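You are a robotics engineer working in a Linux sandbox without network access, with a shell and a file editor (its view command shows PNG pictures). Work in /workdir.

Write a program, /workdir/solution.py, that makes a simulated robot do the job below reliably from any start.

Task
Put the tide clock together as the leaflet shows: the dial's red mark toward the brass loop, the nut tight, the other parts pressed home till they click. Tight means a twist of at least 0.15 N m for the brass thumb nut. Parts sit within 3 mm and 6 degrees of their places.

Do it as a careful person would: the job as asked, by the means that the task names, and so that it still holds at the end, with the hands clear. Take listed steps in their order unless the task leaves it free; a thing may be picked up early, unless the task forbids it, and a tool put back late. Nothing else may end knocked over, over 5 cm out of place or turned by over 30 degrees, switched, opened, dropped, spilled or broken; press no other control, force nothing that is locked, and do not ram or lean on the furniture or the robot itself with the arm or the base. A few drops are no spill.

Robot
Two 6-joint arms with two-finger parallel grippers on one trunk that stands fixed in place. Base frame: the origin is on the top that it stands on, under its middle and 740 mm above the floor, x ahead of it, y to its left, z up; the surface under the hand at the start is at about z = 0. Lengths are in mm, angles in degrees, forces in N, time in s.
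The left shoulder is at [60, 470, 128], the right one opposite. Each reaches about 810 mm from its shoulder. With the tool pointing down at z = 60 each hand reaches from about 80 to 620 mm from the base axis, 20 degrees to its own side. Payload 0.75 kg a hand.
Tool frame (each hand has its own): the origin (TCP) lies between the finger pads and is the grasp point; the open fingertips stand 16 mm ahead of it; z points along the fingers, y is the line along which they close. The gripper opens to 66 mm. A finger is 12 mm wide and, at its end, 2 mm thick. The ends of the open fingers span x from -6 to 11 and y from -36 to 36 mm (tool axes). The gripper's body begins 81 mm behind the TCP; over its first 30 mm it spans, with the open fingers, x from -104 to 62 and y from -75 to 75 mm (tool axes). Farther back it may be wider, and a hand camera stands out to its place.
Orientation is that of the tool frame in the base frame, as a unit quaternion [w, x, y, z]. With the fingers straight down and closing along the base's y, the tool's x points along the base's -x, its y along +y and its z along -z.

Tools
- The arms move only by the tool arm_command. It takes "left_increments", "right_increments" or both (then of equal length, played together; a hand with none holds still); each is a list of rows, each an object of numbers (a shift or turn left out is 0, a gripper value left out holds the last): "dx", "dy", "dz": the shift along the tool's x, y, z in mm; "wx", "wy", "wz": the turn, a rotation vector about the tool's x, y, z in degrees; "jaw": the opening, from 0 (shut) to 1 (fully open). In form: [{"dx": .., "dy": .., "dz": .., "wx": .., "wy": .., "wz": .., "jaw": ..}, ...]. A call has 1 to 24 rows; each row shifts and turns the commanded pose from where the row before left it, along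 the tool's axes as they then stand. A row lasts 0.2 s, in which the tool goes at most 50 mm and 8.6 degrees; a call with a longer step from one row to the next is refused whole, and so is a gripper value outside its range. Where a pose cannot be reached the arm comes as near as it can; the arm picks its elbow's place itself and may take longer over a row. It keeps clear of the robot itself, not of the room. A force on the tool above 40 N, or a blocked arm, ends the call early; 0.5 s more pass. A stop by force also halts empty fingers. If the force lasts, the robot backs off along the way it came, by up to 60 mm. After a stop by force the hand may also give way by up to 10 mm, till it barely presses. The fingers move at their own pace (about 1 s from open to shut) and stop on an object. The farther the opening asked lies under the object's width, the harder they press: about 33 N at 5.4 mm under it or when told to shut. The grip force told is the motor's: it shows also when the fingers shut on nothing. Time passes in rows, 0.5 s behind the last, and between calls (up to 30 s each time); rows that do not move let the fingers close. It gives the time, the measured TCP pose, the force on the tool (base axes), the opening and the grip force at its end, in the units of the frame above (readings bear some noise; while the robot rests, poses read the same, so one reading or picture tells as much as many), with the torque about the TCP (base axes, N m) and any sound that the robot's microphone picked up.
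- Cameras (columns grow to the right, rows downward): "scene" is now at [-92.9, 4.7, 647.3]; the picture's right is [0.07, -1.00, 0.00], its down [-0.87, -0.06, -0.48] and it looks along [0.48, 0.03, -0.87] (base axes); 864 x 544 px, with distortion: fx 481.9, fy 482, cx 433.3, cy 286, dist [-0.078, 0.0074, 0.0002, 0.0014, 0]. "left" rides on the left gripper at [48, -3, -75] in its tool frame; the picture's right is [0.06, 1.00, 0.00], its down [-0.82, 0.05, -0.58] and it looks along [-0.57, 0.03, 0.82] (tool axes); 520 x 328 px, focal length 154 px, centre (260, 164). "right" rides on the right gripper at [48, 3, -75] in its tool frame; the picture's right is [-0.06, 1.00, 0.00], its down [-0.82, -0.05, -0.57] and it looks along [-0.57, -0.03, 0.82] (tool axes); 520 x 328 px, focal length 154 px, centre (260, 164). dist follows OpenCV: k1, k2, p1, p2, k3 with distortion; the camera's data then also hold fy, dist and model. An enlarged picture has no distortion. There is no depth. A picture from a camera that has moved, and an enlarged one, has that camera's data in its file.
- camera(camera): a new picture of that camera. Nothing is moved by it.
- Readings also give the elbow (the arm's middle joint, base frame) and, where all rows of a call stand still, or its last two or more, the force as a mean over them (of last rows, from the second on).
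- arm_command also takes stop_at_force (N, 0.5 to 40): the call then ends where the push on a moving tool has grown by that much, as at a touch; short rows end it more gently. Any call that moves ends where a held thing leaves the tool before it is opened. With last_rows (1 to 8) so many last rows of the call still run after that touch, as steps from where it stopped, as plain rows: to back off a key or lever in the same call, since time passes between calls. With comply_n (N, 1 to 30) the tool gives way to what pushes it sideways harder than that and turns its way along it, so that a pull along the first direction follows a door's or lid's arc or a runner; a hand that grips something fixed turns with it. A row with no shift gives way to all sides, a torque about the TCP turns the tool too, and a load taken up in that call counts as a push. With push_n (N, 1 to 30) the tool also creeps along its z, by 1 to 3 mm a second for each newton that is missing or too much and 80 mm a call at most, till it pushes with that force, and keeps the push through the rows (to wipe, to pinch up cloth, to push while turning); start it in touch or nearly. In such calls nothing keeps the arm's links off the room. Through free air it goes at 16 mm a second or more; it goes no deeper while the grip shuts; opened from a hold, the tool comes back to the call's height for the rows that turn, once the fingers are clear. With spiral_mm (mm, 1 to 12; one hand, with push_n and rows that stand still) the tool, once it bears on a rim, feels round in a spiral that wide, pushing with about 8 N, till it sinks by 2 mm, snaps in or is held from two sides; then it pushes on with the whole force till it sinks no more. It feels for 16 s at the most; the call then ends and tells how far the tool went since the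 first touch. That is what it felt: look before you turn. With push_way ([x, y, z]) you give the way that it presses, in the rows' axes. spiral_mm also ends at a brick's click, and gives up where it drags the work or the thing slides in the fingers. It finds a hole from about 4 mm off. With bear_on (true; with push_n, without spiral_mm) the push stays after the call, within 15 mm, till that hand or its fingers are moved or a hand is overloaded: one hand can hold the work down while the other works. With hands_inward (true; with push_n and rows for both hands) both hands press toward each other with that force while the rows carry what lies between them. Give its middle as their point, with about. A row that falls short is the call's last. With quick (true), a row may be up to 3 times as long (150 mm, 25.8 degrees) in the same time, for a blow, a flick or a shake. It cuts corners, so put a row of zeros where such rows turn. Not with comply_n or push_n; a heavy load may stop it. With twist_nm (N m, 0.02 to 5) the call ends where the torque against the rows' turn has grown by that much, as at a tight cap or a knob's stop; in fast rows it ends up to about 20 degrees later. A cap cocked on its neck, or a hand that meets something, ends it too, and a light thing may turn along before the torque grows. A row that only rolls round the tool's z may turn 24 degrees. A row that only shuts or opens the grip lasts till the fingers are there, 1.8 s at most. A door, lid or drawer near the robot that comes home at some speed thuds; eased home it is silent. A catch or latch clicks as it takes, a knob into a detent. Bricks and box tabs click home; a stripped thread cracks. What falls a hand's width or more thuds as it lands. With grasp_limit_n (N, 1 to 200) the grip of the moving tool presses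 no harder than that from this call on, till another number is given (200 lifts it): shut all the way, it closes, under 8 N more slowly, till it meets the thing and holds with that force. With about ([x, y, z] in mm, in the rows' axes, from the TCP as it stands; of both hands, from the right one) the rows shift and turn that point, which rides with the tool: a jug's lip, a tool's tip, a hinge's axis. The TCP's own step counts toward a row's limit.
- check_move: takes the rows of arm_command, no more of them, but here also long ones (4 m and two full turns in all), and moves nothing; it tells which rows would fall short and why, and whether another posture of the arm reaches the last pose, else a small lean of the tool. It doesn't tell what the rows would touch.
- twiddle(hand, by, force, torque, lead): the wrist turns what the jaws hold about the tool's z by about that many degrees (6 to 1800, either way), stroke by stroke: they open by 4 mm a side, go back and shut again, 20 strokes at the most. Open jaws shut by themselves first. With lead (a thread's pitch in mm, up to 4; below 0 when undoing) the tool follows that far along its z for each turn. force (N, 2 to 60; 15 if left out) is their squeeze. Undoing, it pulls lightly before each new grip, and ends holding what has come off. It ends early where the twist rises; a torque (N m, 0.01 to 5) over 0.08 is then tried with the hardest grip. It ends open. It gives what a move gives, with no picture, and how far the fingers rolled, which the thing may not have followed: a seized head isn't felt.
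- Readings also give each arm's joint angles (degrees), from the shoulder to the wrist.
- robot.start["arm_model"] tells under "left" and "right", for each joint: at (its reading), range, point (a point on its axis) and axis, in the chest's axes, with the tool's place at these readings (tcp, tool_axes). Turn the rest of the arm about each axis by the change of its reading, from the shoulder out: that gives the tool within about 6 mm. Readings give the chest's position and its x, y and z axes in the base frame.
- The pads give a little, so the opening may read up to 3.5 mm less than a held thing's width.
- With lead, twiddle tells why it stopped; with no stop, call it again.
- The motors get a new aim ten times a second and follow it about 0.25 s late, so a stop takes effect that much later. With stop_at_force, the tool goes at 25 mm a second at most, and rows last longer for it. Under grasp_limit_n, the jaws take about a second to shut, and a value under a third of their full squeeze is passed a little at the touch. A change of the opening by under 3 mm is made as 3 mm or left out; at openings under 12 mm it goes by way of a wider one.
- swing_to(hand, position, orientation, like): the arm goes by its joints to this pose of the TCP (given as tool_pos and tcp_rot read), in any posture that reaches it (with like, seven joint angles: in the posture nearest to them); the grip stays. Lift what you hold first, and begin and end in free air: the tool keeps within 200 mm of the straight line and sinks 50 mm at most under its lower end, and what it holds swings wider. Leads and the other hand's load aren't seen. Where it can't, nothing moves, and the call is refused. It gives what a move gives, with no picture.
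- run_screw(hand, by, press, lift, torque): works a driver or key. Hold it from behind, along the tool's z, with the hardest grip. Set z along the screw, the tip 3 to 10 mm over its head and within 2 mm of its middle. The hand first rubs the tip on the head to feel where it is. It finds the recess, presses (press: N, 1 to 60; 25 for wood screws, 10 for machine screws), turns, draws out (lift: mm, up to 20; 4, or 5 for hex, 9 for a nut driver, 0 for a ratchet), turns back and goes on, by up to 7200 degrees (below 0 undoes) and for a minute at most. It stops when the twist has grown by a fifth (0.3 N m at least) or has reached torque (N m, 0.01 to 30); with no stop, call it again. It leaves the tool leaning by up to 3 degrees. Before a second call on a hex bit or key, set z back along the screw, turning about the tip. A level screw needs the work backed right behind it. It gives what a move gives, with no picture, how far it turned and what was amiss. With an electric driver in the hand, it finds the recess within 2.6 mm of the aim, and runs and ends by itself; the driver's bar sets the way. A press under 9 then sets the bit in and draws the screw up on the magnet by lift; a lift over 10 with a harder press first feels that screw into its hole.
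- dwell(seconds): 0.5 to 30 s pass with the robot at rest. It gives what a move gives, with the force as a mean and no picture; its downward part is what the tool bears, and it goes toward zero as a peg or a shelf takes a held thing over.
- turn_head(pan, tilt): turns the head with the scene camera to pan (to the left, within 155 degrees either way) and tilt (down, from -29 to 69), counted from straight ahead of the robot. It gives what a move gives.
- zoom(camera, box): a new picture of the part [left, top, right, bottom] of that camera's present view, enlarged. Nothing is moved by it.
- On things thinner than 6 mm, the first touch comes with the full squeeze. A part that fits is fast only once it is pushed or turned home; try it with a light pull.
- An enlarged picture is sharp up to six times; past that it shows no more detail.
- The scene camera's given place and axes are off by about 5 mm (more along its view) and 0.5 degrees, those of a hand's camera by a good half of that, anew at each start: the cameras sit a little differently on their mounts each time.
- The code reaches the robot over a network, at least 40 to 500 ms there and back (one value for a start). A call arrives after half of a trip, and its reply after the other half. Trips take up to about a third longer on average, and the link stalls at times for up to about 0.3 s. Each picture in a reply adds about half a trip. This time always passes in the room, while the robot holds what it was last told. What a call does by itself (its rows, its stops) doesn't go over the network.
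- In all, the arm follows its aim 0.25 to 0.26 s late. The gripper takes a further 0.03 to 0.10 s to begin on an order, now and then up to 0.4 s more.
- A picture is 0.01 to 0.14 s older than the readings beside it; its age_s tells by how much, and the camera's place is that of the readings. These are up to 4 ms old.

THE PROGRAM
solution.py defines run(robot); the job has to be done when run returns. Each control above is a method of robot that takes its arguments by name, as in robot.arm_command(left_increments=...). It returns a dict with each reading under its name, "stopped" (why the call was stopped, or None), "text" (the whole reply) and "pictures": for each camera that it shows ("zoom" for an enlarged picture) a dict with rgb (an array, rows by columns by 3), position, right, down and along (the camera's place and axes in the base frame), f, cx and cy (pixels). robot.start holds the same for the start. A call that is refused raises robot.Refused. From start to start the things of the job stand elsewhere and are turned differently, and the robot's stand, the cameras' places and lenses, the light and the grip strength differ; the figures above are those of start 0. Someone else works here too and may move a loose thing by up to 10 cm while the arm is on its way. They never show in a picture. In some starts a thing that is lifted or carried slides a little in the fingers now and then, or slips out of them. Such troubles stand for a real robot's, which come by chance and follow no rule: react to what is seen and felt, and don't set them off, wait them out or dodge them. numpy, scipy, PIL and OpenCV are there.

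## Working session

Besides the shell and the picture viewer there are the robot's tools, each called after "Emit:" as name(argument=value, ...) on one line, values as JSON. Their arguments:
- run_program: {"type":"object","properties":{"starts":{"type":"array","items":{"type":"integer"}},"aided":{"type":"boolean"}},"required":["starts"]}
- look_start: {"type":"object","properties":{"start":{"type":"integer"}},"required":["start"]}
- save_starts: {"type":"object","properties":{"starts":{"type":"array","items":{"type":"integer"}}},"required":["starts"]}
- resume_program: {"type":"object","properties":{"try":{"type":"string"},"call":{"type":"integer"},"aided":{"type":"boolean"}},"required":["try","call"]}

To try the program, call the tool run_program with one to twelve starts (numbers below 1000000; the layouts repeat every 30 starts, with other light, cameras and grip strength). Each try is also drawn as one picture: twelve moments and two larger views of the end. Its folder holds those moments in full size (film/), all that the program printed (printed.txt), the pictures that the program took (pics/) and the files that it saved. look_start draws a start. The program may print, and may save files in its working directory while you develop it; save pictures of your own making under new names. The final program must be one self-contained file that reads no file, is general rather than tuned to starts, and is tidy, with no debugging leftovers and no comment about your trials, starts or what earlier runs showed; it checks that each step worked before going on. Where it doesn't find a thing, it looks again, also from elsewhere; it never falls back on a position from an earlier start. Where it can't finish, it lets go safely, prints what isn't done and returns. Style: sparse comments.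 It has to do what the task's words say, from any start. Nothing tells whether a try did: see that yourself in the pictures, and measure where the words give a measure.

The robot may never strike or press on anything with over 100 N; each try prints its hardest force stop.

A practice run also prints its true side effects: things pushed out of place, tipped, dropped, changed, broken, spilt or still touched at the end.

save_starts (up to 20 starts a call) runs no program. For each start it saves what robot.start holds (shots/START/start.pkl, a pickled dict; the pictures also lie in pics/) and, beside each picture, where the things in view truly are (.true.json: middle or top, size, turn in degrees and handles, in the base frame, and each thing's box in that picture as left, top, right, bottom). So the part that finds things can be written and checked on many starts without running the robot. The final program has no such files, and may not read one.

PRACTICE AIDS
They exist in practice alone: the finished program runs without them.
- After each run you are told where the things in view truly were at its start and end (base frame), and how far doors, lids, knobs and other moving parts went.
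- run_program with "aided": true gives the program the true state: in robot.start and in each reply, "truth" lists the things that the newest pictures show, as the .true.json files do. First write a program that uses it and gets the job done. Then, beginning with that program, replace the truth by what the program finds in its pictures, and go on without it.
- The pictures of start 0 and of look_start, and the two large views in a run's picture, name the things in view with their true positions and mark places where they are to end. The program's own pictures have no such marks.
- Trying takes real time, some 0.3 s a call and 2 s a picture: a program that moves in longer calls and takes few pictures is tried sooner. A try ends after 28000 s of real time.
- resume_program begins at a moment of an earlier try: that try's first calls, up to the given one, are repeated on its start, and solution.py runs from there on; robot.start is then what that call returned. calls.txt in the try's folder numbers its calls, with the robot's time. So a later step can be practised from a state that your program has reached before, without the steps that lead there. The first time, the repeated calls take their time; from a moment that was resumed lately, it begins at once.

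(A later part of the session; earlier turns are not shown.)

```bash
cd /workdir && cat src/i_job.py
```

```text
# ---------------------------------------------------------------- planning

Plan = namedtuple("Plan", "cost arm grip target")


class Planner(Bench):
    """Chooses arms, grips and places to put things down."""
    BODY = [(x, y, -81) for x in (-104, -21, 62) for y in (-75, 0, 75)]
    MAST = (-20, 0)
    room = None

    def effort(self, arm, T, twist=0.0):
        """How awkward a pose is: twisted, stretched, or close to the robot's own parts."""
        q = arm.joints(T)
        if q is None:
            return np.inf
        roll, body = arm.sense * np.degrees(q[5]), apply(T, self.BODY)[:, :2]
        crowd = [max(room - np.linalg.norm(body - xy, axis=1).min(), 0) / 10
                 for xy, room in ((arm.shoulder[:2, 3], 90), (self.MAST, 60))]
        return ((roll - twist) / 120) ** 2 + (roll / 160) ** 8 + (max(arm.span(T) - 560, 0) / 20) ** 2 + np.square(crowd).sum()

    def cramp(self, part, T):
        """How little room the open fingers have round a part, with the tool at T."""
        fingers = apply(T, [(x, side * (part.width / 2 + y), z) for side in SIDES for x in (-3, 9)
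                            for y, z in ((1, 15), (part.gap / 2 + 3, 15), (part.gap / 2 + 10, 0), (part.gap / 2 + 17, -15))])
        cost = 2 * max((self.ground(fingers, part) - fingers[:, 2]).max(), 0)
        if T[2, 3] < 25:
            tips = apply(T, [(0, side * (part.width / 2 + 14), 10) for side in SIDES])
            cost += (np.maximum(16 - self.room[tuple(self.table.cells(tips).T)], 0) ** 2).sum() / 16
        return cost

    def swing(self, G, start, target):
        """The cost of turning a part that is held off its middle."""
        return (np.hypot(*G[:2, 3]) * wrap(yaw_of(target) - yaw_of(start)) / 4000) ** 2

    def plan(self, part, start, targets, clear):
        """The best way to take a part from start to one of the targets, coming in at the height clear over it."""
        best = Plan(np.inf, None, None, None)
        for arm in self.arms:
            known = {}
            for cost, G in part.grips():
                cost += self.effort(arm, raised(start @ G, 25)) + self.cramp(part, start @ G)
                if cost > best.cost or arm.joints(start @ G) is None:
                    continue
                for target in targets:
                    goal = raised(target, clear) @ G
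                    key = tuple(np.round(goal, 2).flat)
                    if key not in known:
                        known[key] = self.effort(arm, goal, part.twist)
                    plan = Plan(cost + known[key] + self.swing(G, start, target), arm, G, target)
                    best = min(best, plan, key=lambda plan: plan.cost)
        return best

    def plan_to_seat(self, part, start):
        return self.plan(part, start, [self.seat(part) @ turn for turn in part.turns()], part.gates[0] + 6)

    def spots(self, part):
        """Free places on the table, those that suit both arms first, each with the part's possible poses."""
        xy, spots = self.table.xy, []
        room = np.min([self.room * (np.abs(xy[..., 0] - 250) < 110)]
                      + [np.linalg.norm(xy - other.T[:2, 3], axis=-1) - other.radius
                         for other in self.parts if other is not part and other.known and not other.parent], axis=0)
        far = np.max([np.linalg.norm(xy - arm.shoulder[:2, 3], axis=-1) for arm in self.arms], axis=0)
        far[room < min(part.radius + 18, room.max())] = np.inf
        while len(spots) < 6 and np.isfinite(far.min()):
            at = xy[np.unravel_index(np.argmin(far), far.shape)]
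            spots.append([frame((*at, part.foot), yaw=yaw_of(part.T) + yaw) for yaw in range(0, 360, 20)])
            far[np.linalg.norm(xy - at, axis=-1) < 50] = np.inf
        return spots

    def plan_relay(self, part, limit):
        """A first leg after which the part gets to its seat at a cost under limit, or None."""
        best = None
        for targets in self.spots(part):
            first = self.plan(part, part.T, targets, 20)
            if first.cost < limit:
                total = first.cost + self.plan_to_seat(part, first.target).cost
                if total < limit:
                    best, limit = first, total
            if limit < 5:
                break
        return best


# ---------------------------------------------------------------- handling

class Handler(Planner):
    """Picks parts up, carries them and sets them down."""
    WAIT = {"left": (230, 400, 115), "right": (200, -280, 115)}
    SLIPS = (sigmas(z=4), sigmas(x=4), sigmas(rx=5), sigmas(ry=8), sigmas(rz=7), sigmas(3, 0, 3, 3, 6, 5))

    def grasp(self, arm, part, T):
        """Shuts the fingers on a part at the tool pose T."""
        if not arm.settle(T, within=0.6) and np.linalg.norm(offset(T, arm.T)[:3]) > 2.5:
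            raise Trouble(f"the fingers don't get round the {part.name}")
        arm.jaws(0)
        if abs(arm.opening - part.width + 1) > 3.5:
            arm.jaws(part.width + part.gap)
            raise Trouble(f"the fingers missed the {part.name}")
        local = inv(arm.T) @ part.T
        if part is not self.rim:
            local[1, 3] = 0
        droop = frame(PINCH, rot(X * np.radians(part.droop) * np.sign(local[1, 3]))) @ frame(-PINCH)
        part.put(droop @ local, sigmas(0.4, 0.4, 0.2), arm)
        part.shake(1.5 * part.wobble, PINCH)
        part.handled = True

    def regard(self, arm, part):
        """Finds how a held part lies in the fingers now; says False if it can't be made out."""
        if arm.opening < part.width - 6:
            raise Trouble(f"the {part.name} has slipped out")
        part.shake(part.wobble, PINCH)
        eyes = [self.scene] * (part is self.rim) + [arm.eye]
        return any([self.look(eye, part, slips=self.SLIPS) for eye in eyes])

    def pick(self, arm, part, G):
        self.park(*[other for other in self.arms if other is not arm])
        if not arm.gauged:
            self.gauge(arm)
        self.fly(arm, part.aloft(part.T) @ G)
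        for height, pace in ((24, 25), (13 if part.parent else 5, 10)):
            if not self.find(arm.eye, part):
                part.known = False
                raise Trouble(f"the {part.name} isn't where it was")
            if height == 24:
                arm.jaws(part.width + (part.gap if part.parent else 16))
            arm.go(raised(part.T @ G, height), pace)
        if part.parent:
            arm.settle(raised(part.T @ G, 13), within=0.8)
            self.lower(arm, part.T @ G, floor=0.0)
        else:
            arm.step(raised(part.T @ G, 2))
        lift = part.gates[0] + 4 if part.parent else 25
        self.grasp(arm, part, part.T @ G)
        arm.go(arm.within_reach(raised(arm.T, lift)), 10)
        if not self.regard(arm, part):
            raise Trouble(f"the {part.name} can't be made out in the fingers")

    def carry(self, arm, part, target):
        """Takes a held part to a height over target, keeping away from what stands behind the case."""
        self.fly(arm, part.aloft(part.T) @ inv(part.local))
        beyond = part.T[0, 3] - self.case.T[0, 3]
        if beyond > 20:
            self.fly(arm, frame(-X * beyond) @ arm.T)
        self.fly(arm, part.aloft(target) @ inv(part.local))

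    def lower(self, arm, goal, tip=np.eye(4), floor=-2.0):
        """Steps tip down over goal until it meets something or is at floor; gives its height."""
        stuck, clicks, height = 0, self.link.clicks, offset(arm.T @ tip, goal)[2]
        for _ in range(40):
            if stuck == 2 or height < floor + 0.8 or self.link.clicks > clicks:
                break
            arm.step(raised(goal, max(height - 2.5, floor)), tip)
            before, height = height, offset(arm.T @ tip, goal)[2]
            stuck = stuck + 1 if arm.force[2] > 3.5 and before - height < 0.5 else 0
        return height

    def set_down(self, arm, part, target):
        self.carry(arm, part, target)
        clear = 7 if self.regard(arm, part) else 15
        arm.go(raised(target, clear) @ inv(part.local), 15)
        self.lower(arm, target, part.local, 6 - clear)
        T = frame((*part.T[:2, 3], 0), yaw=np.degrees(np.arctan2(part.T[1, 0], part.T[0, 0])))
        arm.jaws(part.width + part.gap)
        self.lay(part, T, 2, 2)
        arm.go(arm.within_reach(raised(arm.T, 20)), 8)

    def sight(self, arm):
        """Finds the case from over it."""
        self.case.shake(spread(0.3, 0, 0, 0.3))
        if self.held(arm) is self.dial:
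            return self.find(self.scene, self.case, self.dial)
        return self.find_case(arm.eye) or self.find_case(self.scene)

    def review(self, arm, part):
        if not (self.sight(arm) and self.regard(arm, part)):
            raise Trouble(f"the case or the {part.name} can't be made out")

    def approach(self, arm, part):
        """Brings a held part over the case, wherever that is by now; gives the turn in which it will go on."""
        for _ in range(3):
            targets = [self.seat(part) @ turn for turn in part.turns()]
            costs = [self.effort(arm, raised(T, part.gates[0] + 2) @ inv(part.local), part.twist)
                     + self.swing(part.local, part.T, T) for T in targets]
            if not np.isfinite(min(costs)):
                break
            self.carry(arm, part, targets[np.argmin(costs)])
            if self.sight(arm):
                return part.turns()[np.argmin(costs)]
            self.fly(arm, arm.hover(self.WAIT[arm.side], arm.twist))
            self.locate(self.case)
        raise Trouble(f"the {part.name} can't be brought over the case as it is held")

    def insert(self, arm, part):
        """Sets a held part on its seat, feeling round a little if it catches."""
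        turn, gates = self.approach(arm, part), part.gates
        self.regard(arm, part)
        arm.go(arm.within_reach(raised(self.seat(part) @ turn, gates[0] + 5) @ inv(part.local)), 20)
        for k in range(8):
            self.review(arm, part)
            aside = 0.45 * k ** 0.5 * (k > 1) * np.array([np.cos(2.4 * k), np.sin(2.4 * k), 0])
            goal = frame(aside) @ self.seat(part) @ turn
            for gate, floor in zip(gates, gates[1:] + (-2,)):
                arm.settle(raised(goal, gate), part.local)
                height = self.lower(arm, goal, part.local, floor)
                if height > max(floor, part.rest) + part.slack and not self.link.clicks:
                    break
            else:
                return
            gates = (height + 2.5,) + tuple(gate for gate in part.gates if gate < height - 2)
            arm.glide(np.zeros(6))
            arm.step(raised(part.T, 2.5), part.local)
        raise Trouble(f"the {part.name} doesn't go onto its seat")

    def align(self, arm, part):
        """Turns a part on the spindle until it points to the loop."""
        for _ in range(4):
            self.review(arm, part)
            yaw = self.miss(part).yaw
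            if abs(yaw) < 1.5:
                break
            arm.step(nudged(part.T, sigmas(rz=-yaw)), part.local)

    def mount(self, part, height, doubt):
        """Takes a part to lie in the case at a height over its seat."""
        T = inv(self.case.T) @ part.T
        local = frame((*T[:2, 3], part.seat[2] + height), yaw=np.degrees(np.arctan2(T[1, 0], T[0, 0])))
        part.put(local, spread(0.8, doubt, doubt, 1.5 if part.period else 0.01), self.case)

    def release(self, arm, part):
        """Lets go of a part on its seat."""
        height = np.clip(self.miss(part).height, 0, part.rest)
        self.mount(part, *((0, 0.15) if self.link.clicks or not part.rest else (height, 1)))
        arm.glide(np.zeros(6))
        arm.jaws(part.width + part.gap)
        self.case.shake(spread(1.2, 0, 0, 1))

    def withdraw(self, arm, part):
        """Lifts the empty hand off the case and looks at the part that it has left there."""
        arm.go(arm.within_reach(raised(arm.T, 15)), 5)
        self.rise(arm, 100)
        arm.jaws(arm.JAW)
        if self.find_case(arm.eye) and not self.find(arm.eye, part):
            part.known = self.link.clicks > 0 or part in (self.case, self.nut)

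    def recover(self):
        """Frees the hands after a step that went wrong."""
        for arm in self.arms:
            part = self.held(arm)
            if part and (self.link.clicks or self.placed(part)):
                self.release(arm, part)
                self.withdraw(arm, part)
            elif part and arm.opening < part.width - 6:
                part.put(part.T, spread(1, 1, 1, 1))
                part.known = False
            elif part:
                arm.go(arm.within_reach(raised(arm.T, max(part.carry - part.T[2, 3], 0))), 8)
                targets = [target for spot in self.spots(part) for target in spot]
                self.set_down(arm, part, min(targets, key=lambda T: self.swing(part.local, part.T, T)
                                             + self.effort(arm, raised(T, 20) @ inv(part.local))))


# ---------------------------------------------------------------- the job

class Job(Handler):
    WOUND = 160.0
    idle = (0.05,)

    def push(self, arms, loads, depth):
        """Bears down harder and harder until something clicks or the hands have sunk by depth."""
        starts = [arm.T for arm in arms]
        for load, (arm, start) in product(loads, zip(arms, starts)):
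            sunk = start[2, 3] - arm.T[2, 3]
            if self.link.clicks or sunk > depth:
                break
            arm.step(raised(start, -sunk - 0.7), load=load)

    def press(self, part):
        """Presses a placed part home with the fingertips; the rim needs a hand on either side."""
        top = part.T[:3, 3] + Z * part.top
        if part is self.rim:
            ways = [unit((arm.shoulder[:3, 3] - top) * (1, 1, 0)) for arm in self.arms]
            way = unit(ways[0] - ways[1])
            hands = [(arm, pointing(top + 75 * out, np.degrees(np.arctan2(-out[1], -out[0])), 28))
                     for arm, out in ((self.right, -way), (self.left, way))]
        else:
            hands = [min(((arm, pointing(top, yaw_of(self.case.T) + yaw, lean)) for arm in self.arms
                          for yaw in range(0, 360, 90) for lean in part.leans),
                         key=lambda hand: self.effort(hand[0], raised(hand[1], 30)) + (180 - tilt_of(hand[1])) / 10)]
        arms = [arm for arm, _ in hands]
        for arm in arms:
            if not arm.gauged:
                self.gauge(arm)
                self.park(arm)
        for arm, T in hands:
            self.fly(arm, raised(T, 45))
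            if not (self.sight(arm) and self.find(arm.eye, part)):
                raise Trouble(f"the {part.name} isn't where it was")
            T[:3, 3] += part.T[:3, 3] + Z * part.top - top
            arm.jaws(26 if part is self.movement else 0)
            arm.go(raised(T, 9), 10)
            arm.settle(raised(T, 3.5), within=0.7)
        for height, (arm, T) in product((1.5, 0, -1), hands):
            arm.step(raised(T, height))
        self.push(arms, np.arange(5, 22, 3) if part is self.rim else np.arange(6, 31, 4), part.rest + 3)
        self.mount(part, *((0, 0.15) if self.link.clicks else (part.rest / 2, 1 + part.rest / 2)))
        for arm in arms:
            arm.glide(np.zeros(6))
        for arm in arms:
            arm.go(arm.within_reach(raised(arm.T, 20)), 8)
        self.park(*arms[:-1])
        self.withdraw(arms[-1], part)

    def take_nut(self, arm):
        """Winds the open hand back, notes the torque of the bare wrist, and grips the nut on the spindle."""
        arm.roll(-self.WOUND - 10 - arm.twist)
        for _ in range(2):
            arm.roll(4)
            self.idle += (arm.roll_torque,)
        if not (self.sight(arm) and self.find(arm.eye, self.nut)):
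            raise Trouble("the nut isn't where it was")
        self.grasp(arm, self.nut, arm.hover(self.nut.T[:3, 3] + Z * (TIP[2] - 4), arm.twist) @ frame(-0.7 * X))

    def stroke(self, arm, height):
        """Turns the held nut, in small steps near the dial, and bears on it so that the case stands still."""
        arm.glide(np.zeros(6), load=12)
        top, twists = arm.T[2, 3], [0.0] * 8
        arm.roll(np.clip((height - 0.6) / self.nut.pitch * 360, 0, self.WOUND - arm.twist))
        while arm.twist < self.WOUND - 5 and top - arm.T[2, 3] < 3 and not self.nut.fast:
            arm.roll(4 if max(twists[-2:]) > 0.09 else 10)
            twists.append(arm.roll_torque - np.mean(self.idle))
            self.nut.fast = any(np.mean(twists[-n:]) > tight for n, tight in ((1, 0.3), (2, 0.21), (8, 0.17)))

    def screw(self, arm):
        """Runs the held nut down until it is tight."""
        nut = self.nut
        for _ in range(14):
            height, start = min(self.miss(nut).height, nut.rest), arm.twist
            if np.hypot(*nut.local[:2, 3]) < 2.2 and tilt_of(arm.T) > 176:
                self.stroke(arm, height)
            height = 0 if nut.fast else max(height - (arm.twist - start) / 360 * nut.pitch, 0)
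            self.release(arm, nut)
            nut.put(inv(self.case.T) @ raised(self.seat(nut), height), spread(0.3, 0.3, 0.2, 0.01), self.case)
            self.dial.shake(spread(0.1, 0, 0, 1))
            if nut.fast:
                return self.withdraw(arm, self.case)
            self.take_nut(arm)
        raise Trouble("the nut doesn't get tight")

    def fasten_nut(self):
        """Takes hold of a nut that is on the spindle already, and screws it down."""
        over = self.nut.T[:3, 3] + Z * 45
        arm = min(self.arms, key=lambda arm: self.effort(arm, arm.hover(over)))
        if not arm.gauged:
            self.gauge(arm)
        self.fly(arm, arm.hover(over + Z * 8, -self.WOUND))
        if not (self.sight(arm) and self.find(arm.eye, self.nut)):
            raise Trouble("the nut isn't where it was")
        arm.jaws(self.nut.width + self.nut.gap)
        arm.go(arm.hover(self.nut.T[:3, 3] + Z * (TIP[2] + 2), -self.WOUND), 10)
        self.take_nut(arm)
        self.screw(arm)

    def bring(self, part):
        """Takes a part to its seat, or to where the other arm can take it there."""
        self.room = self.table.room(part.points())
        plan = self.plan_to_seat(part, part.T)
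        relay = self.plan_relay(part, plan.cost - 6) if plan.cost > 9 else None
        if not (relay or plan.arm):
            raise Trouble(f"the {part.name} is out of reach")
        _, arm, G, target = relay or plan
        self.pick(arm, part, G)
        if relay:
            return self.set_down(arm, part, target)
        self.insert(arm, part)
        if part is self.nut:
            return self.screw(arm)
        if isinstance(part, Pointer) and not self.link.clicks:
            self.align(arm, part)
        if part.clicks and part is not self.rim:
            self.push([arm], (5, 10, 14, 18, 21), max(self.miss(part).height, 1) + 2)
        self.release(arm, part)
        self.withdraw(arm, part)

    def install(self, part):
        """Looks at how things stand and does the next thing, until the part is fast in its place."""
        self.link.clicks = presses = 0
        for _ in range(12):
            try:
                self.recover()
                self.park(*self.arms)
                self.turn_head(self.pan)
                self.locate(self.case)
                if not (part.known and part.parent):
                    self.locate(part)
                ready = part.parent is self.case and self.placed(part)
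                if part.fast or (self.link.clicks if part.clicks else ready and part is self.dial):
                    part.fast = True
                    return
                if not ready or presses == 2:
                    presses = 0
                    self.bring(part)
                elif part is self.nut:
                    self.fasten_nut()
                else:
                    presses += 1
                    self.press(part)
            except Trouble as trouble:
                print(f"{part.name}: {trouble}")
        raise Trouble(f"the {part.name} could not be fitted")

    def prepare(self):
        self.park(*self.arms)
        for arm in self.arms:
            arm.eye.find_fingers()
        self.turn_head(self.PANS[0])
        for part in (self.case, self.dial, self.rim, self.movement, self.cell, self.hand, self.nut):
            self.survey(self.scene, self.table, part)

    def assemble(self):
        for part in self.parts[1:]:
            if not part.fast:
                self.install(part)
            if part is self.dial:
                self.case.close()

    def leave(self):
        """Frees and parks the hands, and tells how the job stands."""
        for _ in range(3):
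            try:
                self.recover()
                self.park(*self.arms)
                break
            except Trouble as trouble:
                print(trouble)
        undone = [part.name for part in self.parts[1:] if not (part.fast and self.placed(part))]
        print("Not done: " + ", ".join(undone) if undone else "The clock is together.")


def run(robot):
    job = Job(robot)
    try:
        job.prepare()
        job.assemble()
    except Trouble as trouble:
        print(trouble)
    job.leave()
```

```bash
cd /workdir && cat src/a_geom.py src/b_shape.py src/c_parts.py src/e_belief.py
```

```text
"""Puts the tide clock together: cell, movement, dial, nut, hand, rim."""
from collections import namedtuple
from itertools import product

import cv2
import numpy as np
from scipy.optimize import linprog
from scipy.spatial.transform import Rotation

X, Y, Z = np.eye(3)


def rot(v):
    return cv2.Rodrigues(np.asarray(v, float))[0]


def rotvec(R):
    return Rotation.from_matrix(R).as_rotvec()


def frame(p=(0, 0, 0), R=None, yaw=0.0):
    T = np.eye(4)
    T[:3, :3] = rot(Z * np.radians(yaw)) if R is None else R
    T[:3, 3] = p
    return T


def inv(T):
    return frame(-T[:3, :3].T @ T[:3, 3], T[:3, :3].T)


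def apply(T, P):
    return np.asarray(P, float) @ T[:3, :3].T + T[:3, 3]


def nudged(T, d):
    """T shifted by d[:3] and turned by d[3:] about its own origin, in base axes."""
    return frame(T[:3, 3] + d[:3], rot(d[3:]) @ T[:3, :3])


def offset(A, B):
    """The nudge that takes B to A."""
    return np.r_[A[:3, 3] - B[:3, 3], rotvec(A[:3, :3] @ B[:3, :3].T)]


def down(p, yaw):
    """The tool at p with its fingers straight down."""
    return frame(p, yaw=yaw) @ np.diag([-1.0, 1, -1, 1])


def raised(T, dz):
    return frame(T[:3, 3] + Z * dz, T[:3, :3])


def yaw_of(T):
    return np.degrees(np.arctan2(T[1, 0] - T[0, 1], T[0, 0] + T[1, 1]))


def tilt_of(T):
    return np.degrees(np.arccos(np.clip(T[2, 2], -1, 1)))


def wrap(angle, period=360.0):
    return (angle + period / 2) % period - period / 2


def unit(v):
    return v / np.maximum(np.linalg.norm(v, axis=-1, keepdims=True), 1e-12)


def sigmas(x=0.0, y=0.0, z=0.0, rx=0.0, ry=0.0, rz=0.0):
    return np.r_[x, y, z, np.radians([rx, ry, rz])]


def spread(xy, z, tilt, yaw):
    return sigmas(xy, xy, z, tilt, tilt, yaw)


# ---------------------------------------------------------------- edge models

# What the inner side of an edge looks like beside its outer side.
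DARK, LIGHT, RED, BLUE, GOLD, WARM, ANY = range(7)


class Shape:
    """Edge samples and upright solids of a part, in the part's own frame."""

    def __init__(self):
        self.rows, self.rods, self.blocks, self.tubes = [], [], [], []
        self.table = None

    def add(self, P, along, out, n1, n2, kind, drawn):
        P = np.atleast_2d(P)
        cols = [np.broadcast_to(v, P.shape) for v in (P, along, out, n1, n2)]
        self.rows.append(np.hstack(cols + [np.tile([kind, drawn], (len(P), 1))]))
        self.table = None

    def line(self, a, b, out, kind, n, faces=None):
        a, b = np.array(a, float), np.array(b, float)
        s = (np.arange(n)[:, None] + 1.0) / (n + 1)
        self.add(a + s * (b - a), unit(b - a), out, *(faces or (Z, Z)), kind, faces is None)

    def polygon(self, corners, z, kind, n):
        """A flat outline, counter-clockwise."""
        for a, b in zip(corners, corners[1:] + corners[:1]):
            self.line((*a, z), (*b, z), unit(np.array([b[1] - a[1], a[0] - b[0], 0.0])), kind, n)

    def circle(self, r, centre, kind, n, side=1, face=1, drawn=False, axis=Z):
        """A cylinder's rim: side -1 for a bore, face -1 for its lower end."""
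        a = (np.arange(n)[:, None] + 0.5) * 2 * np.pi / n
        u = np.roll(axis, 1)
        radial = np.cos(a) * u + np.sin(a) * np.cross(axis, u)
        out = side * radial + (0 if drawn else face * axis)
        self.add(centre + r * radial, np.cross(axis, radial), out, face * axis, side * radial, kind, drawn)

    def rod(self, r, a, b, kind, n):
        self.rods.append((r, np.array(a, float), np.array(b, float), kind, n))

    def block(self, lo, hi, kind=None, n=(3, 3, 1)):
        lo, hi = np.minimum(lo, hi), np.maximum(lo, hi)
        self.blocks.append((lo, hi))
        if kind is None:
            return
        for i in range(3):
            j, k = (i + 1) % 3, (i + 2) % 3
            for sj in (-1, 1):
                for sk in (-1, 1):
                    a = lo.astype(float)
                    a[j], a[k] = (hi if sj > 0 else lo)[j], (hi if sk > 0 else lo)[k]
                    b = a.copy()
                    b[i] = hi[i]
                    faces = sj * np.eye(3)[j], sk * np.eye(3)[k]
                    self.line(a, b, faces[0] + faces[1], kind, n[i], faces)

    def tube(self, r_in, r_out, z0, z1):
        self.tubes.append((r_in, r_out, z0, z1))

    def top(self, P):
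        """The height of the solids over each point, or -inf."""
        xy, r = P[:, :2], np.hypot(P[:, 0], P[:, 1])
        return np.max([np.where(((xy > lo[:2]) & (xy < hi[:2])).all(1), hi[2], -np.inf) for lo, hi in self.blocks]
                      + [np.where((r >= r_in) & (r < r_out), z1, -np.inf) for r_in, r_out, _, z1 in self.tubes], axis=0)

    def hides(self, P, eye, margin=0.0):
        ray = eye - P
        ray[:, 2] = np.maximum(ray[:, 2], 1e-3)
        hidden = np.zeros(len(P), bool)

        def crossing(z0, z1):
            h = np.linspace(z0, z1, 2 + int((z1 - z0) / 1.5))[:, None] - P[:, 2]
            return P[:, :2] + (h / ray[:, 2])[..., None] * ray[:, :2], h > 0.5

        for lo, hi in self.blocks:
            xy, above = crossing(lo[2], hi[2])
            hidden |= (above & ((xy > lo[:2] - margin) & (xy < hi[:2] + margin)).all(-1)).any(0)
        for r_in, r_out, z0, z1 in self.tubes:
            xy, above = crossing(z0, z1)
            r = np.linalg.norm(xy, axis=-1)
            hidden |= (above & (r > r_in - margin - (r_in == 0)) & (r < r_out + margin)).any(0)
        return hidden

    def samples(self, eye):
        """Points, tangents, outward directions, kinds, and which of them show from eye."""
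        if self.table is None:
            self.table = np.vstack(self.rows)
        rows = [self.table]
        for r, a, b, kind, n in self.rods:
            axis = unit(b - a)
            to_eye = eye - a - axis * ((eye - a) @ axis)
            c = min(r / np.linalg.norm(to_eye), 1.0)
            for side in (-1, 1):
                out = c * unit(to_eye) + side * np.sqrt(1 - c * c) * np.cross(axis, unit(to_eye))
                P = a + (np.arange(n)[:, None] + 1.0) / (n + 1) * (b - a) + r * out
                rows.append(np.hstack([P, np.tile(np.r_[axis, out, to_eye, to_eye, kind, 1], (n, 1))]))
        t = np.vstack(rows)
        P, sight = t[:, :3], eye - t[:, :3]
        f1, f2 = (t[:, 9:12] * sight).sum(1) > 0, (t[:, 12:15] * sight).sum(1) > 0
        shows = np.where(t[:, 16] > 0, f1, f1 != f2) & ~self.hides(P, eye, -0.25)
        return P, t[:, 3:6], t[:, 6:9], t[:, 15].astype(int), shows



# ---------------------------------------------------------------- the kit's outlines
# Each frame lies under the part's axis, the cell's on it. The loop, the red mark and the
# hand's tip lie toward +y, the cell's gold end toward +x.

SIDES = (-1, 1)


def case_shape(bare=True):
    s = Shape()
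    s.tube(0, 74.4, 10.4, 11.4)
    s.tube(74.4, 85, 0, 36)
    s.tube(74.4, 79, 36, 41)
    s.circle(85, Z * 36, WARM, 90)
    s.circle(85, Z * 4, WARM, 90, face=-1)
    for r, side, n in ((15.8, 1, 28), (8.9, -1, 16)):
        s.circle(r, np.array([0, 99, 32.8]), GOLD, n, side)
        s.circle(r, np.array([0, 99, 28.2]), GOLD, n, side, -1)
    if not bare:
        return s
    s.circle(74.4, Z * 41, LIGHT, 90, side=-1, drawn=True)
    s.block((-26, 43, 11.4), (26, 58, 12.6))
    for a in SIDES:
        for b in SIDES:
            s.block((a * 27.7, b * 16.2, 11.4), (a * 30.9, b * 30.9, 17.6), DARK, (1, 5, 1))
            s.block((a * 16.2, b * 27.7, 11.4), (a * 30.9, b * 30.9, 17.6), DARK, (5, 1, 1))
            s.block((a * 15.1, 50.5 + b * 7.5, 11.4), (a * 20.9, 50.5 + b * 10.3, 17.2), DARK, (2, 1, 1))
        s.block((a * 26.3, 43.5, 11.4), (a * 29.3, 57.5, 23))
        s.polygon([(a * 38 + u * 6.1, 47.5 + v * 6.1) for u, v in ((-1, -1), (1, -1), (1, 1), (-1, 1))], 11.4, BLUE, 4)
        for z, face in ((12.6, Z), (11.4, -Z)):
            s.line((-14, 50.5 + a * 7.5, z), (14, 50.5 + a * 7.5, z), a * Y + face, DARK, 8, (face, a * Y))
    return s


def cell_shape():
    s, axis = Shape(), np.zeros(3)
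    s.block((-25, -5, -5), (23.6, 5, 5))
    s.rod(6.8, axis - X * 25, axis + X * 8.9, BLUE, 16)
    s.rod(6.8, axis + X * 8.9, axis + X * 23.6, GOLD, 7)
    s.circle(6.8, axis - X * 25, BLUE, 24, face=-1, axis=X)
    s.circle(6.8, axis + X * 23.6, GOLD, 24, axis=X)
    a = np.linspace(0, 2 * np.pi, 24, endpoint=False)[:, None]
    radial = np.cos(a) * Y + np.sin(a) * Z
    s.add(axis + X * 8.9 + 6.8 * radial, np.cross(X, radial), X, radial, radial, BLUE, True)
    return s


def movement_shape():
    s = Shape()
    s.block((-26.75, -26.75, 0.2), (26.75, 26.75, 16.9), DARK, (16, 16, 4))
    s.tube(0, 3.9, 17, 37.3)
    s.tube(0, 2, 37.3, 46)
    s.rod(3.9, Z * 17, Z * 37.3, GOLD, 8)
    s.circle(3.9, Z * 17, GOLD, 14, face=-1)
    s.circle(3.9, Z * 37.3, GOLD, 14)
    s.rod(2, Z * 39, Z * 45.6, ANY, 3)
    return s


def dial_shape():
    s = Shape()
    s.tube(0, 73, 0, 3.2)
    s.tube(0, 11.8, 3.2, 12)
    s.circle(70.8, Z * 3.2, DARK, 72, drawn=True)
    s.circle(69.7, Z * 3.2, DARK, 72, side=-1, drawn=True)
    s.polygon([(-11.65, 45.1), (11.65, 45.1), (0, 69.7)], 3.2, RED, 10)
    s.circle(11.8, Z * 12, GOLD, 32)
    s.circle(11.8, Z * 3.2, GOLD, 32, face=-1)
    s.rod(11.8, Z * 3.2, Z * 12, GOLD, 2)
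    s.circle(4.35, Z * 12, ANY, 16, side=-1, drawn=True)
    return s


def nut_shape():
    s = Shape()
    s.tube(0, 13.5, 0, 7.5)
    s.circle(13.5, Z * 7.5, ANY, 72)
    s.circle(13.5, Z * 0, ANY, 72, face=-1)
    s.rod(13.5, Z * 0, Z * 8, ANY, 2)
    s.circle(4.3, Z * 8, ANY, 28, side=-1, drawn=True)
    return s


def hand_shape():
    s = Shape()
    s.tube(0, 7.4, 0, 11.4)
    s.block((-3, -20, 0), (3, 58, 1.3))
    s.circle(7.4, Z * 11.4, RED, 28)
    s.circle(7.4, Z * 0, RED, 28, face=-1)
    s.rod(7.4, Z * 0, Z * 11.4, RED, 3)
    for a in SIDES:
        s.line((a * 4.1, 8, 1.3), (a * 1.4, 58.2, 1.3), a * X, RED, 22)
        s.line((a * 3.5, -8, 1.3), (a * 5.2, -20, 1.3), a * X, RED, 6)
    s.line((-5.2, -20, 1.3), (5.2, -20, 1.3), -Y, RED, 6)
    s.line((-0.6, 58.2, 1.3), (0.6, 58.2, 1.3), Y, RED, 2)
    return s


def rim_shape():
    s = Shape()
    s.tube(76, 84, 7, 15)
    s.circle(86, Z * 16, BLUE, 90)
    s.circle(85.85, Z * 0, BLUE, 90, face=-1)
    s.circle(75.9, Z * 18, BLUE, 90, side=-1)
    s.circle(73.9, Z * 5.8, BLUE, 90, side=-1, face=-1)
    return s


def finger_shape(opening):
    """The outline of both fingers as the hand's camera sees it, in the tool frame."""
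    s = Shape()
    for a in SIDES:
        tip, inner, back, top, heel = ((x, a * (opening / 2 + y), z) for x, y, z in (
            (8.28, 2.1, 15.84), (8.28, 0, 15.84), (-1.57, 0, 15.74), (14.44, 15.7, -15), (-12, 2.7, -15)))
        for p, q, out, n in ((tip, top, X + Z, 14), (tip, inner, X + Z, 2),
                             (inner, back, Z - a * Y, 10), (back, heel, -X - a * Y, 14)):
            s.line(p, q, out, DARK, n, (-Z, Z))
    return s


def finger_hulls(opening):
    lower = [(9.5, -0.7, 16.5), (9.5, 3, 16.5), (-3, -0.7, 16.5), (15.5, 17, -14), (-14, 2, -15),
             (-26, 5, -50), (20, 32, -40), (-26, 32, -50)]
    upper = [(23, 2, -25), (23, 32, -25), (23, 2, -62), (23, 32, -62), (-20, 4, -50), (-20, 32, -50)]
    return [(np.array(P) + Y * opening / 2) * (1, a, 1) for a in SIDES for P in (lower, upper)]


# ---------------------------------------------------------------- what is where

def about(p, origin):
    """Turns a nudge about p into the same nudge about origin."""
    M = np.eye(6)
    M[:3, 3:] = np.cross(np.eye(3), origin - p).T
    return M


class Belief:
    """One Kalman filter for the arms' errors, the cameras' places and the parts' poses."""

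    def __init__(self):
        self.P, self.members = np.zeros((0, 0)), []

    def enrol(self, member, n):
        self.members.append(member)
        self.P = np.pad(self.P, (0, n))
        return slice(len(self.P) - n, len(self.P))

    def loosen(self, slot, sigma, keep=1.0):
        self.P[slot] *= keep
        self.P[:, slot] *= keep
        self.P[slot, slot] += np.diag(np.square(sigma))

    def between(self, body, camera):
        origin = body.T[:3, 3]
        return body.jacobian(origin) - camera.jacobian(origin)

    def doubt(self, body, camera):
        H = self.between(body, camera)
        return H @ self.P @ H.T

    def weigh(self, body, camera, found):
        A = found.rows
        H, y = A @ self.between(body, camera), found.values + A @ offset(found.T, body.T)
        S = H @ self.P @ H.T + np.eye(len(A)) + (A * spread(0.1, 0.2, 0.08, 0.08) ** 2) @ A.T
        return H, y, np.linalg.inv(S)

    def surprise(self, body, camera, found):
        _, y, W = self.weigh(body, camera, found)
        return y @ W @ y

    def learn(self, body, camera, found):
        H, y, W = self.weigh(body, camera, found)
        gain = self.P @ H.T @ W
        self.P -= gain @ H @ self.P
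        self.P = (self.P + self.P.T) / 2
        change = gain @ y
        for member in self.members:
            member.correct(change[member.slot])


class Body:
    """A part or a camera. It rides on its parent, if it has one."""

    def __init__(self, belief, T, sigma, parent=None):
        self.belief, self.slot = belief, belief.enrol(self, 6)
        self.put(T, sigma, parent)

    def put(self, local, sigma, parent=None):
        self.local, self.parent = local, parent
        self.belief.loosen(self.slot, sigma, keep=0.0)

    def correct(self, d):
        self.local = nudged(self.local, d)

    def shake(self, sigma, pivot=None):
        """Allows that it has moved on its parent, turning about pivot or about its own origin."""
        M = np.eye(6) if pivot is None else about(pivot, self.local[:3, 3])
        self.belief.P[self.slot, self.slot] += (M * np.square(sigma)) @ M.T

    @property
    def T(self):
        return self.parent.T @ self.local if self.parent else self.local

    def jacobian(self, origin):
        J = self.parent.jacobian(origin) if self.parent else np.zeros((6, len(self.belief.P)))
        R = self.parent.T[:3, :3] if self.parent else np.eye(3)
        J[:, self.slot] = about(self.T[:3, 3], origin) @ np.kron(np.eye(2), R)
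        return J
```

```bash
cd /workdir && cat src/f_arm.py src/g_eye.py
```

```text
# ---------------------------------------------------------------- arms

class Trouble(Exception):
    """A step did not work."""


class Link:
    """The robot's controls. Every reply brings the arms up to date, and its clicks are counted."""

    def __init__(self, robot):
        self.robot, self.start, self.arms, self.clicks = robot, robot.start, [], 0

    def __call__(self, control, **arguments):
        try:
            reply = getattr(self.robot, control)(**arguments)
        except self.robot.Refused as refusal:
            raise Trouble(f"{control} was refused: {refusal}")
        sounds = " ".join(line for line in reply["text"].split("\n") if line.startswith("heard"))
        self.clicks += "snap" in sounds or "click" in sounds
        for arm in self.arms:
            if arm.side + "_tool_pos" in reply:
                arm.read(reply)
        return reply


class Chain:
    """The kinematics of one arm."""
    JOINTS = [0, 1, 3, 4, 5, 6]

    def __init__(self, start, side):
        model, chest = start["arm_model"][side], np.array(start["chest position"])
        self.at, self.range = (np.radians(np.array(model[k], float)[self.JOINTS]) for k in ("at", "range"))
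        self.points = np.array(model["point"])[self.JOINTS] + chest
        self.axes = unit(np.array(model["axis"], float)[self.JOINTS])
        self.tool = frame(model["tcp"] + chest, Rotation.from_matrix(np.transpose(model["tool_axes"])).as_matrix())

    def forward(self, q):
        """The tool's pose and its nudge for a turn of each joint."""
        T, axes, points = np.eye(4), [], []
        for axis, point, angle in zip(self.axes, self.points, q - self.at):
            axes.append(T[:3, :3] @ axis)
            points.append(apply(T, point))
            R = rot(axis * angle)
            T = T @ frame(point - R @ point, R)
        T = T @ self.tool
        return T, np.hstack([np.cross(axes, T[:3, 3] - points), axes]).T

    def margin(self, q):
        return min((q - self.range[:, 0]).min(), (self.range[:, 1] - q).min())

    def inverse(self, goal, q):
        """The joint angles for goal that lie nearest to q, or None."""
        for _ in range(40):
            T, J = self.forward(q)
            step = np.linalg.lstsq(J, offset(goal, T), rcond=None)[0]
            q = q + step * min(1.0, 0.3 / max(np.abs(step).max(), 1e-9))
            if np.abs(step).max() < 1e-6:
                return q
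        return None


class Arm:
    """Knows where the tool truly is, and moves it with allowance for the joints' friction."""
    PLAY = np.radians([0.22, 0.63, 0.37, 0.2, 0.2, 0.35])
    FINE = np.radians([0.04, 0.11, 0.15, 0.11, 0.15, 0.11])
    THRIFT = np.array([1.2, 0.8, 3.5, 0.6, 1.0, 1.5]) / np.radians(1)
    STIFFNESS = np.array([3.0, 4.1, 4.1, 0.8, 1.3, 0.5]) * 1000 / np.radians(1)
    STRAY = spread(0.35, 0.3, 0.12, 0.1)
    SPAN = 598.0
    JAW = 66.0

    def __init__(self, link, belief, side):
        self.link, self.belief, self.side = link, belief, side
        self.chain = Chain(link.start, side)
        self.shoulder = frame(self.chain.points[1])
        self.sense = np.sign(self.chain.axes[5] @ self.chain.tool[:3, 2])
        # Errors of the joints' zeros, of the shoulder's pose, and what strays with the posture.
        self.errors, self.slot = np.zeros(18), belief.enrol(self, 18)
        belief.loosen(self.slot, np.r_[np.radians([0.8, 0.6, 0.6, 2.5, 2, 2.5]), spread(5, 2, 0.3, 0.01), self.STRAY])
        self.q, self.lag = self.chain.at, np.zeros(6)
        self.read(link.start)
        self.aim = self.q
        link.arms.append(self)

    def correct(self, d):
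        self.errors += d

    def stand(self):
        return nudged(self.shoulder, self.errors[6:12]) @ inv(self.shoulder)

    def jacobian(self, origin):
        J, T = np.zeros((6, len(self.belief.P))), self.T
        Jq = self.chain.forward(self.q + self.errors[:6])[1]
        tool = about(T[:3, 3], origin)
        J[:, self.slot] = np.hstack([tool @ Jq, about(self.shoulder[:3, 3], origin), tool])
        return J

    @property
    def T(self):
        return nudged(self.stand() @ self.chain.forward(self.q + self.errors[:6])[0], self.errors[12:])

    @property
    def twist(self):
        """How far the last joint has rolled the tool about its z."""
        return self.sense * np.degrees(self.q[5])

    @property
    def roll_torque(self):
        return -self.torque @ self.told[:3, 2]

    def hover(self, p, twist=0.0):
        """The pose at p with the fingers straight down and that twist."""
        way = np.subtract(p, self.shoulder[:3, 3])
        return down(p, np.degrees(np.arctan2(way[1], way[0])) - twist)

    def span(self, T):
        return np.linalg.norm(apply(T, (0, 0, -200)) - self.shoulder[:3, 3])

    def within_reach(self, T):
        """T, drawn toward the shoulder as far as need be."""
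        way = unit((self.shoulder[:3, 3] - T[:3, 3]) * (1, 1, 0))
        poses = (frame(T[:3, 3] + d * way, T[:3, :3]) for d in range(0, 400, 4))
        return next((pose for pose in poses if self.joints(pose) is not None), T)

    def hulls(self):
        """Clouds of points round the gripper's body and the links."""
        cube = np.array([(x, y, z) for x in SIDES for y in SIDES for z in SIDES])
        wrist, shoulder = apply(self.T, (0, 0, -200)), self.shoulder[:3, 3]
        body = apply(self.T, cube * (83, 75, 35) + (-21, 0, -110))
        return [body] + [np.vstack([a + 36 * cube, b + 36 * cube])
                         for a, b in ((body.mean(0), wrist), (wrist, self.elbow), (self.elbow, shoulder))]

    def joints(self, goal):
        """The readings at which the tool is truly at goal, or None if it can't get there."""
        goal = inv(self.stand()) @ nudged(goal, -self.errors[12:])
        if self.span(goal) > self.SPAN:
            return None
        wrist = apply(goal, (0, 0, -200)) - self.shoulder[:3, 3]
        q = np.array([self.chain.axes[0, 2] * np.arctan2(wrist[1], wrist[0]), 0.3, 1.3, 0, np.pi - 1.6, 0])
        T, J = self.chain.forward(q)
        q[5] = offset(goal, T)[3:] @ J[3:, 5]
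        q = self.chain.inverse(goal, q)
        if q is None:
            return None
        q = wrap(q - self.errors[:6], 2 * np.pi)
        return q if self.chain.margin(q) > np.radians(2) else None

    def read(self, reply):
        w, x, y, z = reply[self.side + "_tcp_rot"]
        self.told = frame(reply[self.side + "_tool_pos"], Rotation.from_quat([x, y, z, w]).as_matrix())
        self.opening = reply[self.side + "_grip_width"]
        self.force, self.torque = np.array(reply[self.side + "_force"]), np.array(reply[self.side + "_ft_torque"])
        self.elbow = np.array(reply[self.side + "_elbow"])
        self.follow(self.told, np.radians(reply[self.side + "_joint angles"])[Chain.JOINTS])

    def follow(self, told, guess):
        q = self.chain.inverse(told, guess)
        q = guess if q is None else q
        keep = np.exp(-np.linalg.norm(q - self.q) / 0.6)
        self.errors[12:] *= keep
        self.belief.loosen(slice(self.slot.stop - 6, self.slot.stop), self.STRAY * np.sqrt(1 - keep ** 2), keep)
        self.q = q

    def send(self, rows):
        for i in range(0, len(rows), 24):
            stopped = self.link("arm_command", **{self.side + "_increments": rows[i:i + 24]})["stopped"]
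            if stopped:
                self.aim = self.q
                raise Trouble(stopped)

    def rows(self, path):
        """Rows along a list of commanded poses, rounded as the robot rounds them."""
        T, rows = self.chain.forward(self.aim)[0], []
        for goal in path:
            step = inv(T) @ goal
            shift, turn = np.round(step[:3, 3], 1), np.round(np.degrees(rotvec(step[:3, :3])), 2)
            rows.append(row(*shift, *turn))
            T = T @ frame(shift, rot(np.radians(turn)))
        return rows, T

    def path(self, start, wish, pace):
        """Poses from the joint angles start on, in an arc round the shoulder."""
        hub = self.shoulder[:3, 3]
        a, b = (self.chain.forward(q)[0][:3, 3] - hub for q in (start, start + wish))
        turn = np.degrees(np.abs(wish[[1, 2, 4]].sum()) + np.abs(wish[[0, 3, 5]]).sum())
        n = int(np.ceil(max(1.2 * np.linalg.norm(b - a) / pace, turn / 8, 1)))
        ends = np.array([(np.hypot(*p[:2]), np.arctan2(p[1], p[0]), p[2]) for p in (a, b)])
        poses = []
        for s in np.linspace(0, 1, n + 1):
            r, angle, z = (1 - s) * ends[0] + s * ends[1]
            poses.append(frame(hub + (r * np.cos(angle), r * np.sin(angle), z), self.chain.forward(start + s * wish)[0][:3, :3]))
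        return poses

    def glide(self, wish, pace=35.0, load=0.0):
        """Turns the joints by wish, first through their dead bands; load is a push downward on top of that."""
        before = self.q
        start = self.q - self.lag + self.PLAY * np.tanh(wish / self.FINE)
        start -= self.chain.forward(self.q)[1][2] * load / self.STIFFNESS
        path = self.path(start, wish, pace)
        rows, end = self.rows(path)
        self.aim = start + wish + np.linalg.lstsq(self.chain.forward(start + wish)[1], offset(end, path[-1]), rcond=None)[0]
        self.send(rows + [row()])
        if not load and self.force[2] < 4:
            way = np.sign(wish) * ((self.q - before) * np.sign(wish) > np.radians(0.08)) * (np.abs(wish) > self.FINE)
            off = np.clip(self.q - self.aim, -0.05, 0.05)
            self.lag += 0.8 * (np.where(way, off + way * self.PLAY, np.clip(self.lag, off - self.PLAY, off + self.PLAY)) - self.lag)

    def go(self, goal, pace=35.0):
        q = self.joints(goal)
        if q is None:
            raise Trouble(f"the {self.side} arm can't reach its goal")
        self.glide(q - self.q, pace)

    def jaws(self, opening):
        self.send([dict(jaw=float(np.clip(opening / self.JAW, 0, 1)))])

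    def roll(self, angle):
        """Turns the tool about its z alone."""
        n = int(np.ceil(abs(angle) / 24)) or 1
        each = round(angle / n, 2)
        self.aim = self.aim + np.radians(n * each) * self.sense * np.eye(6)[5]
        self.send([row(wz=each)] * n)

    def step(self, goal, tip=np.eye(4), load=0.0):
        """One small move that brings tip, a pose that rides on the tool, toward goal."""
        here = self.T @ tip
        miss = offset(goal, here)
        far = np.linalg.norm(miss[3:]) > np.radians(1.5) or np.linalg.norm(miss[:3]) > 5
        scale = spread(0.5, 1.0, 0.5 if far else 1.5, 0.5)
        A = about(self.T[:3, 3], here[:3, 3]) @ self.chain.forward(self.q)[1] / scale[:, None]
        thrift = np.diag((self.THRIFT * (0.2 if far else 1)) ** 2)
        self.glide(np.linalg.solve(A.T @ A + thrift, A.T @ (miss / scale)), 10.0, load)

    def settle(self, goal, tip=np.eye(4), within=0.5, height=1.2):
        """Steps until tip is at goal; says False if it doesn't get there or comes to bear on something."""
        blocked = 0
        for n in range(16):
            miss = offset(goal, self.T @ tip)
            if np.hypot(*miss[:2]) < within + 0.03 * n and abs(miss[2]) < height and np.linalg.norm(miss[3:]) < np.radians(1.5):
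                return True
            blocked = blocked + 1 if self.force[2] > 5 and miss[2] < -height else 0
            if blocked == 3:
                break
            self.step(goal, tip)
        return False


def row(dx=0.0, dy=0.0, dz=0.0, wx=0.0, wy=0.0, wz=0.0):
    return dict(dx=float(dx), dy=float(dy), dz=float(dz), wx=float(wx), wy=float(wy), wz=float(wz))


class Head:
    """The scene camera's place as it is told."""

    def __init__(self, belief, T):
        self.belief, self.T = belief, T

    def jacobian(self, origin):
        return np.zeros((6, len(self.belief.P)))


class Eye(Body):
    """A camera, on the head or on an arm."""

    def __init__(self, link, belief, name, arm=None):
        self.link, self.name, self.arm = link, name, arm
        self.whole = View(link.start["pictures"][name])
        if arm:
            super().__init__(belief, inv(arm.told) @ self.whole.T, spread(2.5, 3.5, 0.3, 0.3), arm)
        else:
            super().__init__(belief, frame(), spread(5, 6, 0.6, 0.6), Head(belief, self.whole.T))

    def picture(self):
        pic = self.link("camera", camera=self.name)["pictures"][self.name]
        if not self.arm:
            self.parent.T = camera_pose(pic)
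        return View(pic, self.T)

    def zoom(self, P, margin):
        """An enlarged picture of the points P, or None if they are out of sight."""
        self.whole.T = self.T
        P = P[apply(inv(self.T), P)[:, 2] > 25]
        if not len(P):
            return None
        uv, size = self.whole.project(P), np.array([self.whole.w, self.whole.h])
        pad = margin * self.whole.scale(P.mean(0))
        lo, hi = np.maximum(uv.min(0) - pad, 0), np.minimum(uv.max(0) + pad, size)
        if (hi - lo).min() < 4:
            return None
        half = size / 2 * np.clip(((hi - lo) / size).max(), 1 / 6, 1)
        middle = np.clip((lo + hi) / 2, half, size - half)
        box = [float(v) for v in (*(middle - half), *(middle + half))]
        pic = self.link("zoom", camera=self.name, box=box)["pictures"]["zoom"]
        return View(pic, self.T)

    def find_fingers(self):
        """Learns from the open fingers where the camera truly sits on the hand."""
        arm, shape = self.arm, finger_shape(self.arm.opening)
        view = self.zoom(apply(arm.T, [(0, -36, 16), (0, 36, 16), (14, 0, -15), (-12, 0, -15)]), 10)
        found = fit(view, shape, arm.T, arm.T, self.belief.doubt(arm, self), radii=(6, 4, 3, 2, 1.4, 1, 0.6))
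        if found.support > 0.6:
            self.belief.learn(arm, self, found)
        return found.support > 0.6


# ---------------------------------------------------------------- the parts

TIP, PINCH = np.array([3.0, 0, 15.8]), np.array([0, 0, 10.0])


def pointing(p, yaw, lean=0.0):
    """The tool with its fingertips at p; lean tips the wrist toward the tool's +x."""
    return down(np.add(p, Z * 5 * abs(np.sin(np.radians(lean)))), yaw) @ frame(R=rot(-Y * np.radians(lean))) @ frame(-TIP)


class Part(Body):
    """A part of the clock.

    rings: how it shows on the Map, at the height level; mark: the kind of edge that tells it from other things;
    width and pinches: across the fingers, and where their tips hold it; gap: how much wider they open to let go;
    period: the turn that maps it onto itself (0 if round); seat: its place in the case;
    gates: heights over the seat, each just above where it could catch;
    rest: where it lies before it is made fast, and slack: how much higher it may seem to lie;
    droop and wobble: how it hangs in the fingers, and how much that varies along and about the tool's axes.
    """
    foot, gap, carry, twist, period, mark, clicks = 0.0, 12.0, 72.0, 0.0, 360, ANY, True
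    yaws, leans, droop, wobble, slack = (0, 180), (0, 10, -10, 18, -18), 0.0, sigmas(0.3, 0.1, 0.3, 0.5, 1, 0.5), 1.4

    def __init__(self, belief):
        super().__init__(belief, frame(), spread(1, 1, 1, 1))
        self.known = self.handled = self.fast = False
        grid = np.mgrid[-90:91:3, -90:91:3, :1].reshape(3, -1).T
        self.sole = grid[np.isfinite(self.shape.top(grid))]

    def points(self):
        return apply(self.T, self.shape.samples(np.array([9.0, 9, 500]))[0])

    def hull(self):
        a = np.linspace(0, 2 * np.pi, 16, endpoint=False)
        return apply(self.T, [(self.radius * np.cos(t), self.radius * np.sin(t), z - self.foot)
                              for t in a for z in (0, self.height)])

    def aloft(self, T):
        return raised(T, max(self.carry + self.foot - T[2, 3], 0))

    def grips(self):
        """The ways to hold it: a cost, and the tool's pose in the part's frame."""
        return [((lean / 12) ** 2 + self.hiding(yaw), frame(yaw=yaw) @ pointing(pinch, 0, lean))
                for yaw in self.yaws for pinch in self.pinches for lean in self.leans]

    def hiding(self, yaw):
        return 0.0

    def turns(self):
        """The turns of the part that are as good as one another on its seat."""
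        return [frame(yaw=yaw) for yaw in range(0, 360, self.period or 20)]


class Case(Part):
    name, shape, mark = "case", case_shape(), GOLD
    rings, level = [("warm", 0, 80, 1), ("warm", 105, 125, -1)], 22
    radius, height = 115, 41

    def close(self):
        """From now on the dial hides what is inside."""
        self.shape, self.rings, self.level = case_shape(bare=False), [("edge", 76, 86, 1), ("blue", 20, 66, 0.3)], 38


class Cell(Part):
    name, shape, mark = "cell", cell_shape(), GOLD
    rings, level = [("blue", 0, 9, 0.8), ("warm", 8, 26, 0.06), ("blue", 27, 36, -0.4)], 8
    radius, height, foot, width, pinches, gap = 27, 14, 7.0, 13.6, [(0, 0, -4)], 6
    seat, gates, rest, top = (0, 50.5, 19.6), (13,), 6.5, 6.8

    def turns(self):
        """Rolled a little, so that the hand leans away from the case's wall."""
        return [frame(R=rot(X * np.radians(angle))) for angle in (10, 18)]


class Movement(Part):
    name, shape, mark, period, yaws = "movement", movement_shape(), GOLD, 90, (0, 90, 180, 270)
    rings, level = [("dark", 8, 25, 1), ("dark", 46, 56, -1), ("warm", 0, 30, 0.03)], 10
    radius, height, width, pinches = 38, 47, 53.5, [(0, 0, 5)]
    seat, gates, rest, top = (0, 0, 11.4), (9,), 0.8, 17


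class Pointer(Part):
    """A part that is held by a round hub, best with its mark in sight between the fingers."""
    yaws = (50, 70, 90, 110, 130, 230, 250, 270, 290, 310)

    def hiding(self, yaw):
        return (wrap(yaw - 90, 180) / 25) ** 2


class Dial(Pointer):
    name, shape, mark, clicks = "dial", dial_shape(), RED, False
    rings, level = [("blue", 20, 66, 0.3), ("warm", 0, 10, 0.7), ("blue", 80, 95, -0.5)], 8
    radius, height, width, pinches = 73, 12, 23.7, [(0, 0, 5)]
    seat, gates, rest = (0, 0, 28.8), (32, 22.5), 0


class Nut(Part):
    name, shape, clicks, period, yaws, leans = "nut", nut_shape(), False, 0, range(0, 360, 20), (0,)
    rings, level = [("brass", 0, 13, 0.5), ("odd", 0, 16, 0.6), ("odd", 23, 30, -1), ("blue", 0, 25, -0.15)], 5
    radius, height, width, pinches = 14, 8, 27, [(-2, 0, 1.5)]
    seat, gates, rest, pitch, twist = (0, 0, 41.1), (19, 10), 7.4, 1.25, -150


class Hand(Pointer):
    name, shape, mark = "hand", hand_shape(), RED
    rings, level = [("red", 0, 8, 1), ("red", 10, 40, 0.04), ("red", 14, 22, -0.8)], 6
    radius, height, width, pinches = 59, 12, 14.9, [(0, 0, 3)]
    seat, gates, rest, top = (0, 0, 50.3), (10,), 1, 11.4


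class Rim(Part):
    name, shape, mark, period, yaws = "rim", rim_shape(), BLUE, 0, range(0, 360, 20)
    rings, level = [("blue", 76, 86, 1), ("blue", 30, 62, -0.6)], 10
    radius, height, width, pinches, gap, carry = 86, 18, 12, [(0, 80, 7), (0, -80, 7)], 8, 84
    seat, gates, rest, top = (0, 0, 36), (8,), 1, 18
    droop, wobble, slack = 3.7, sigmas(0.4, 0.15, 1.2, 1.5, 1.2, 1.5), 2.8
```

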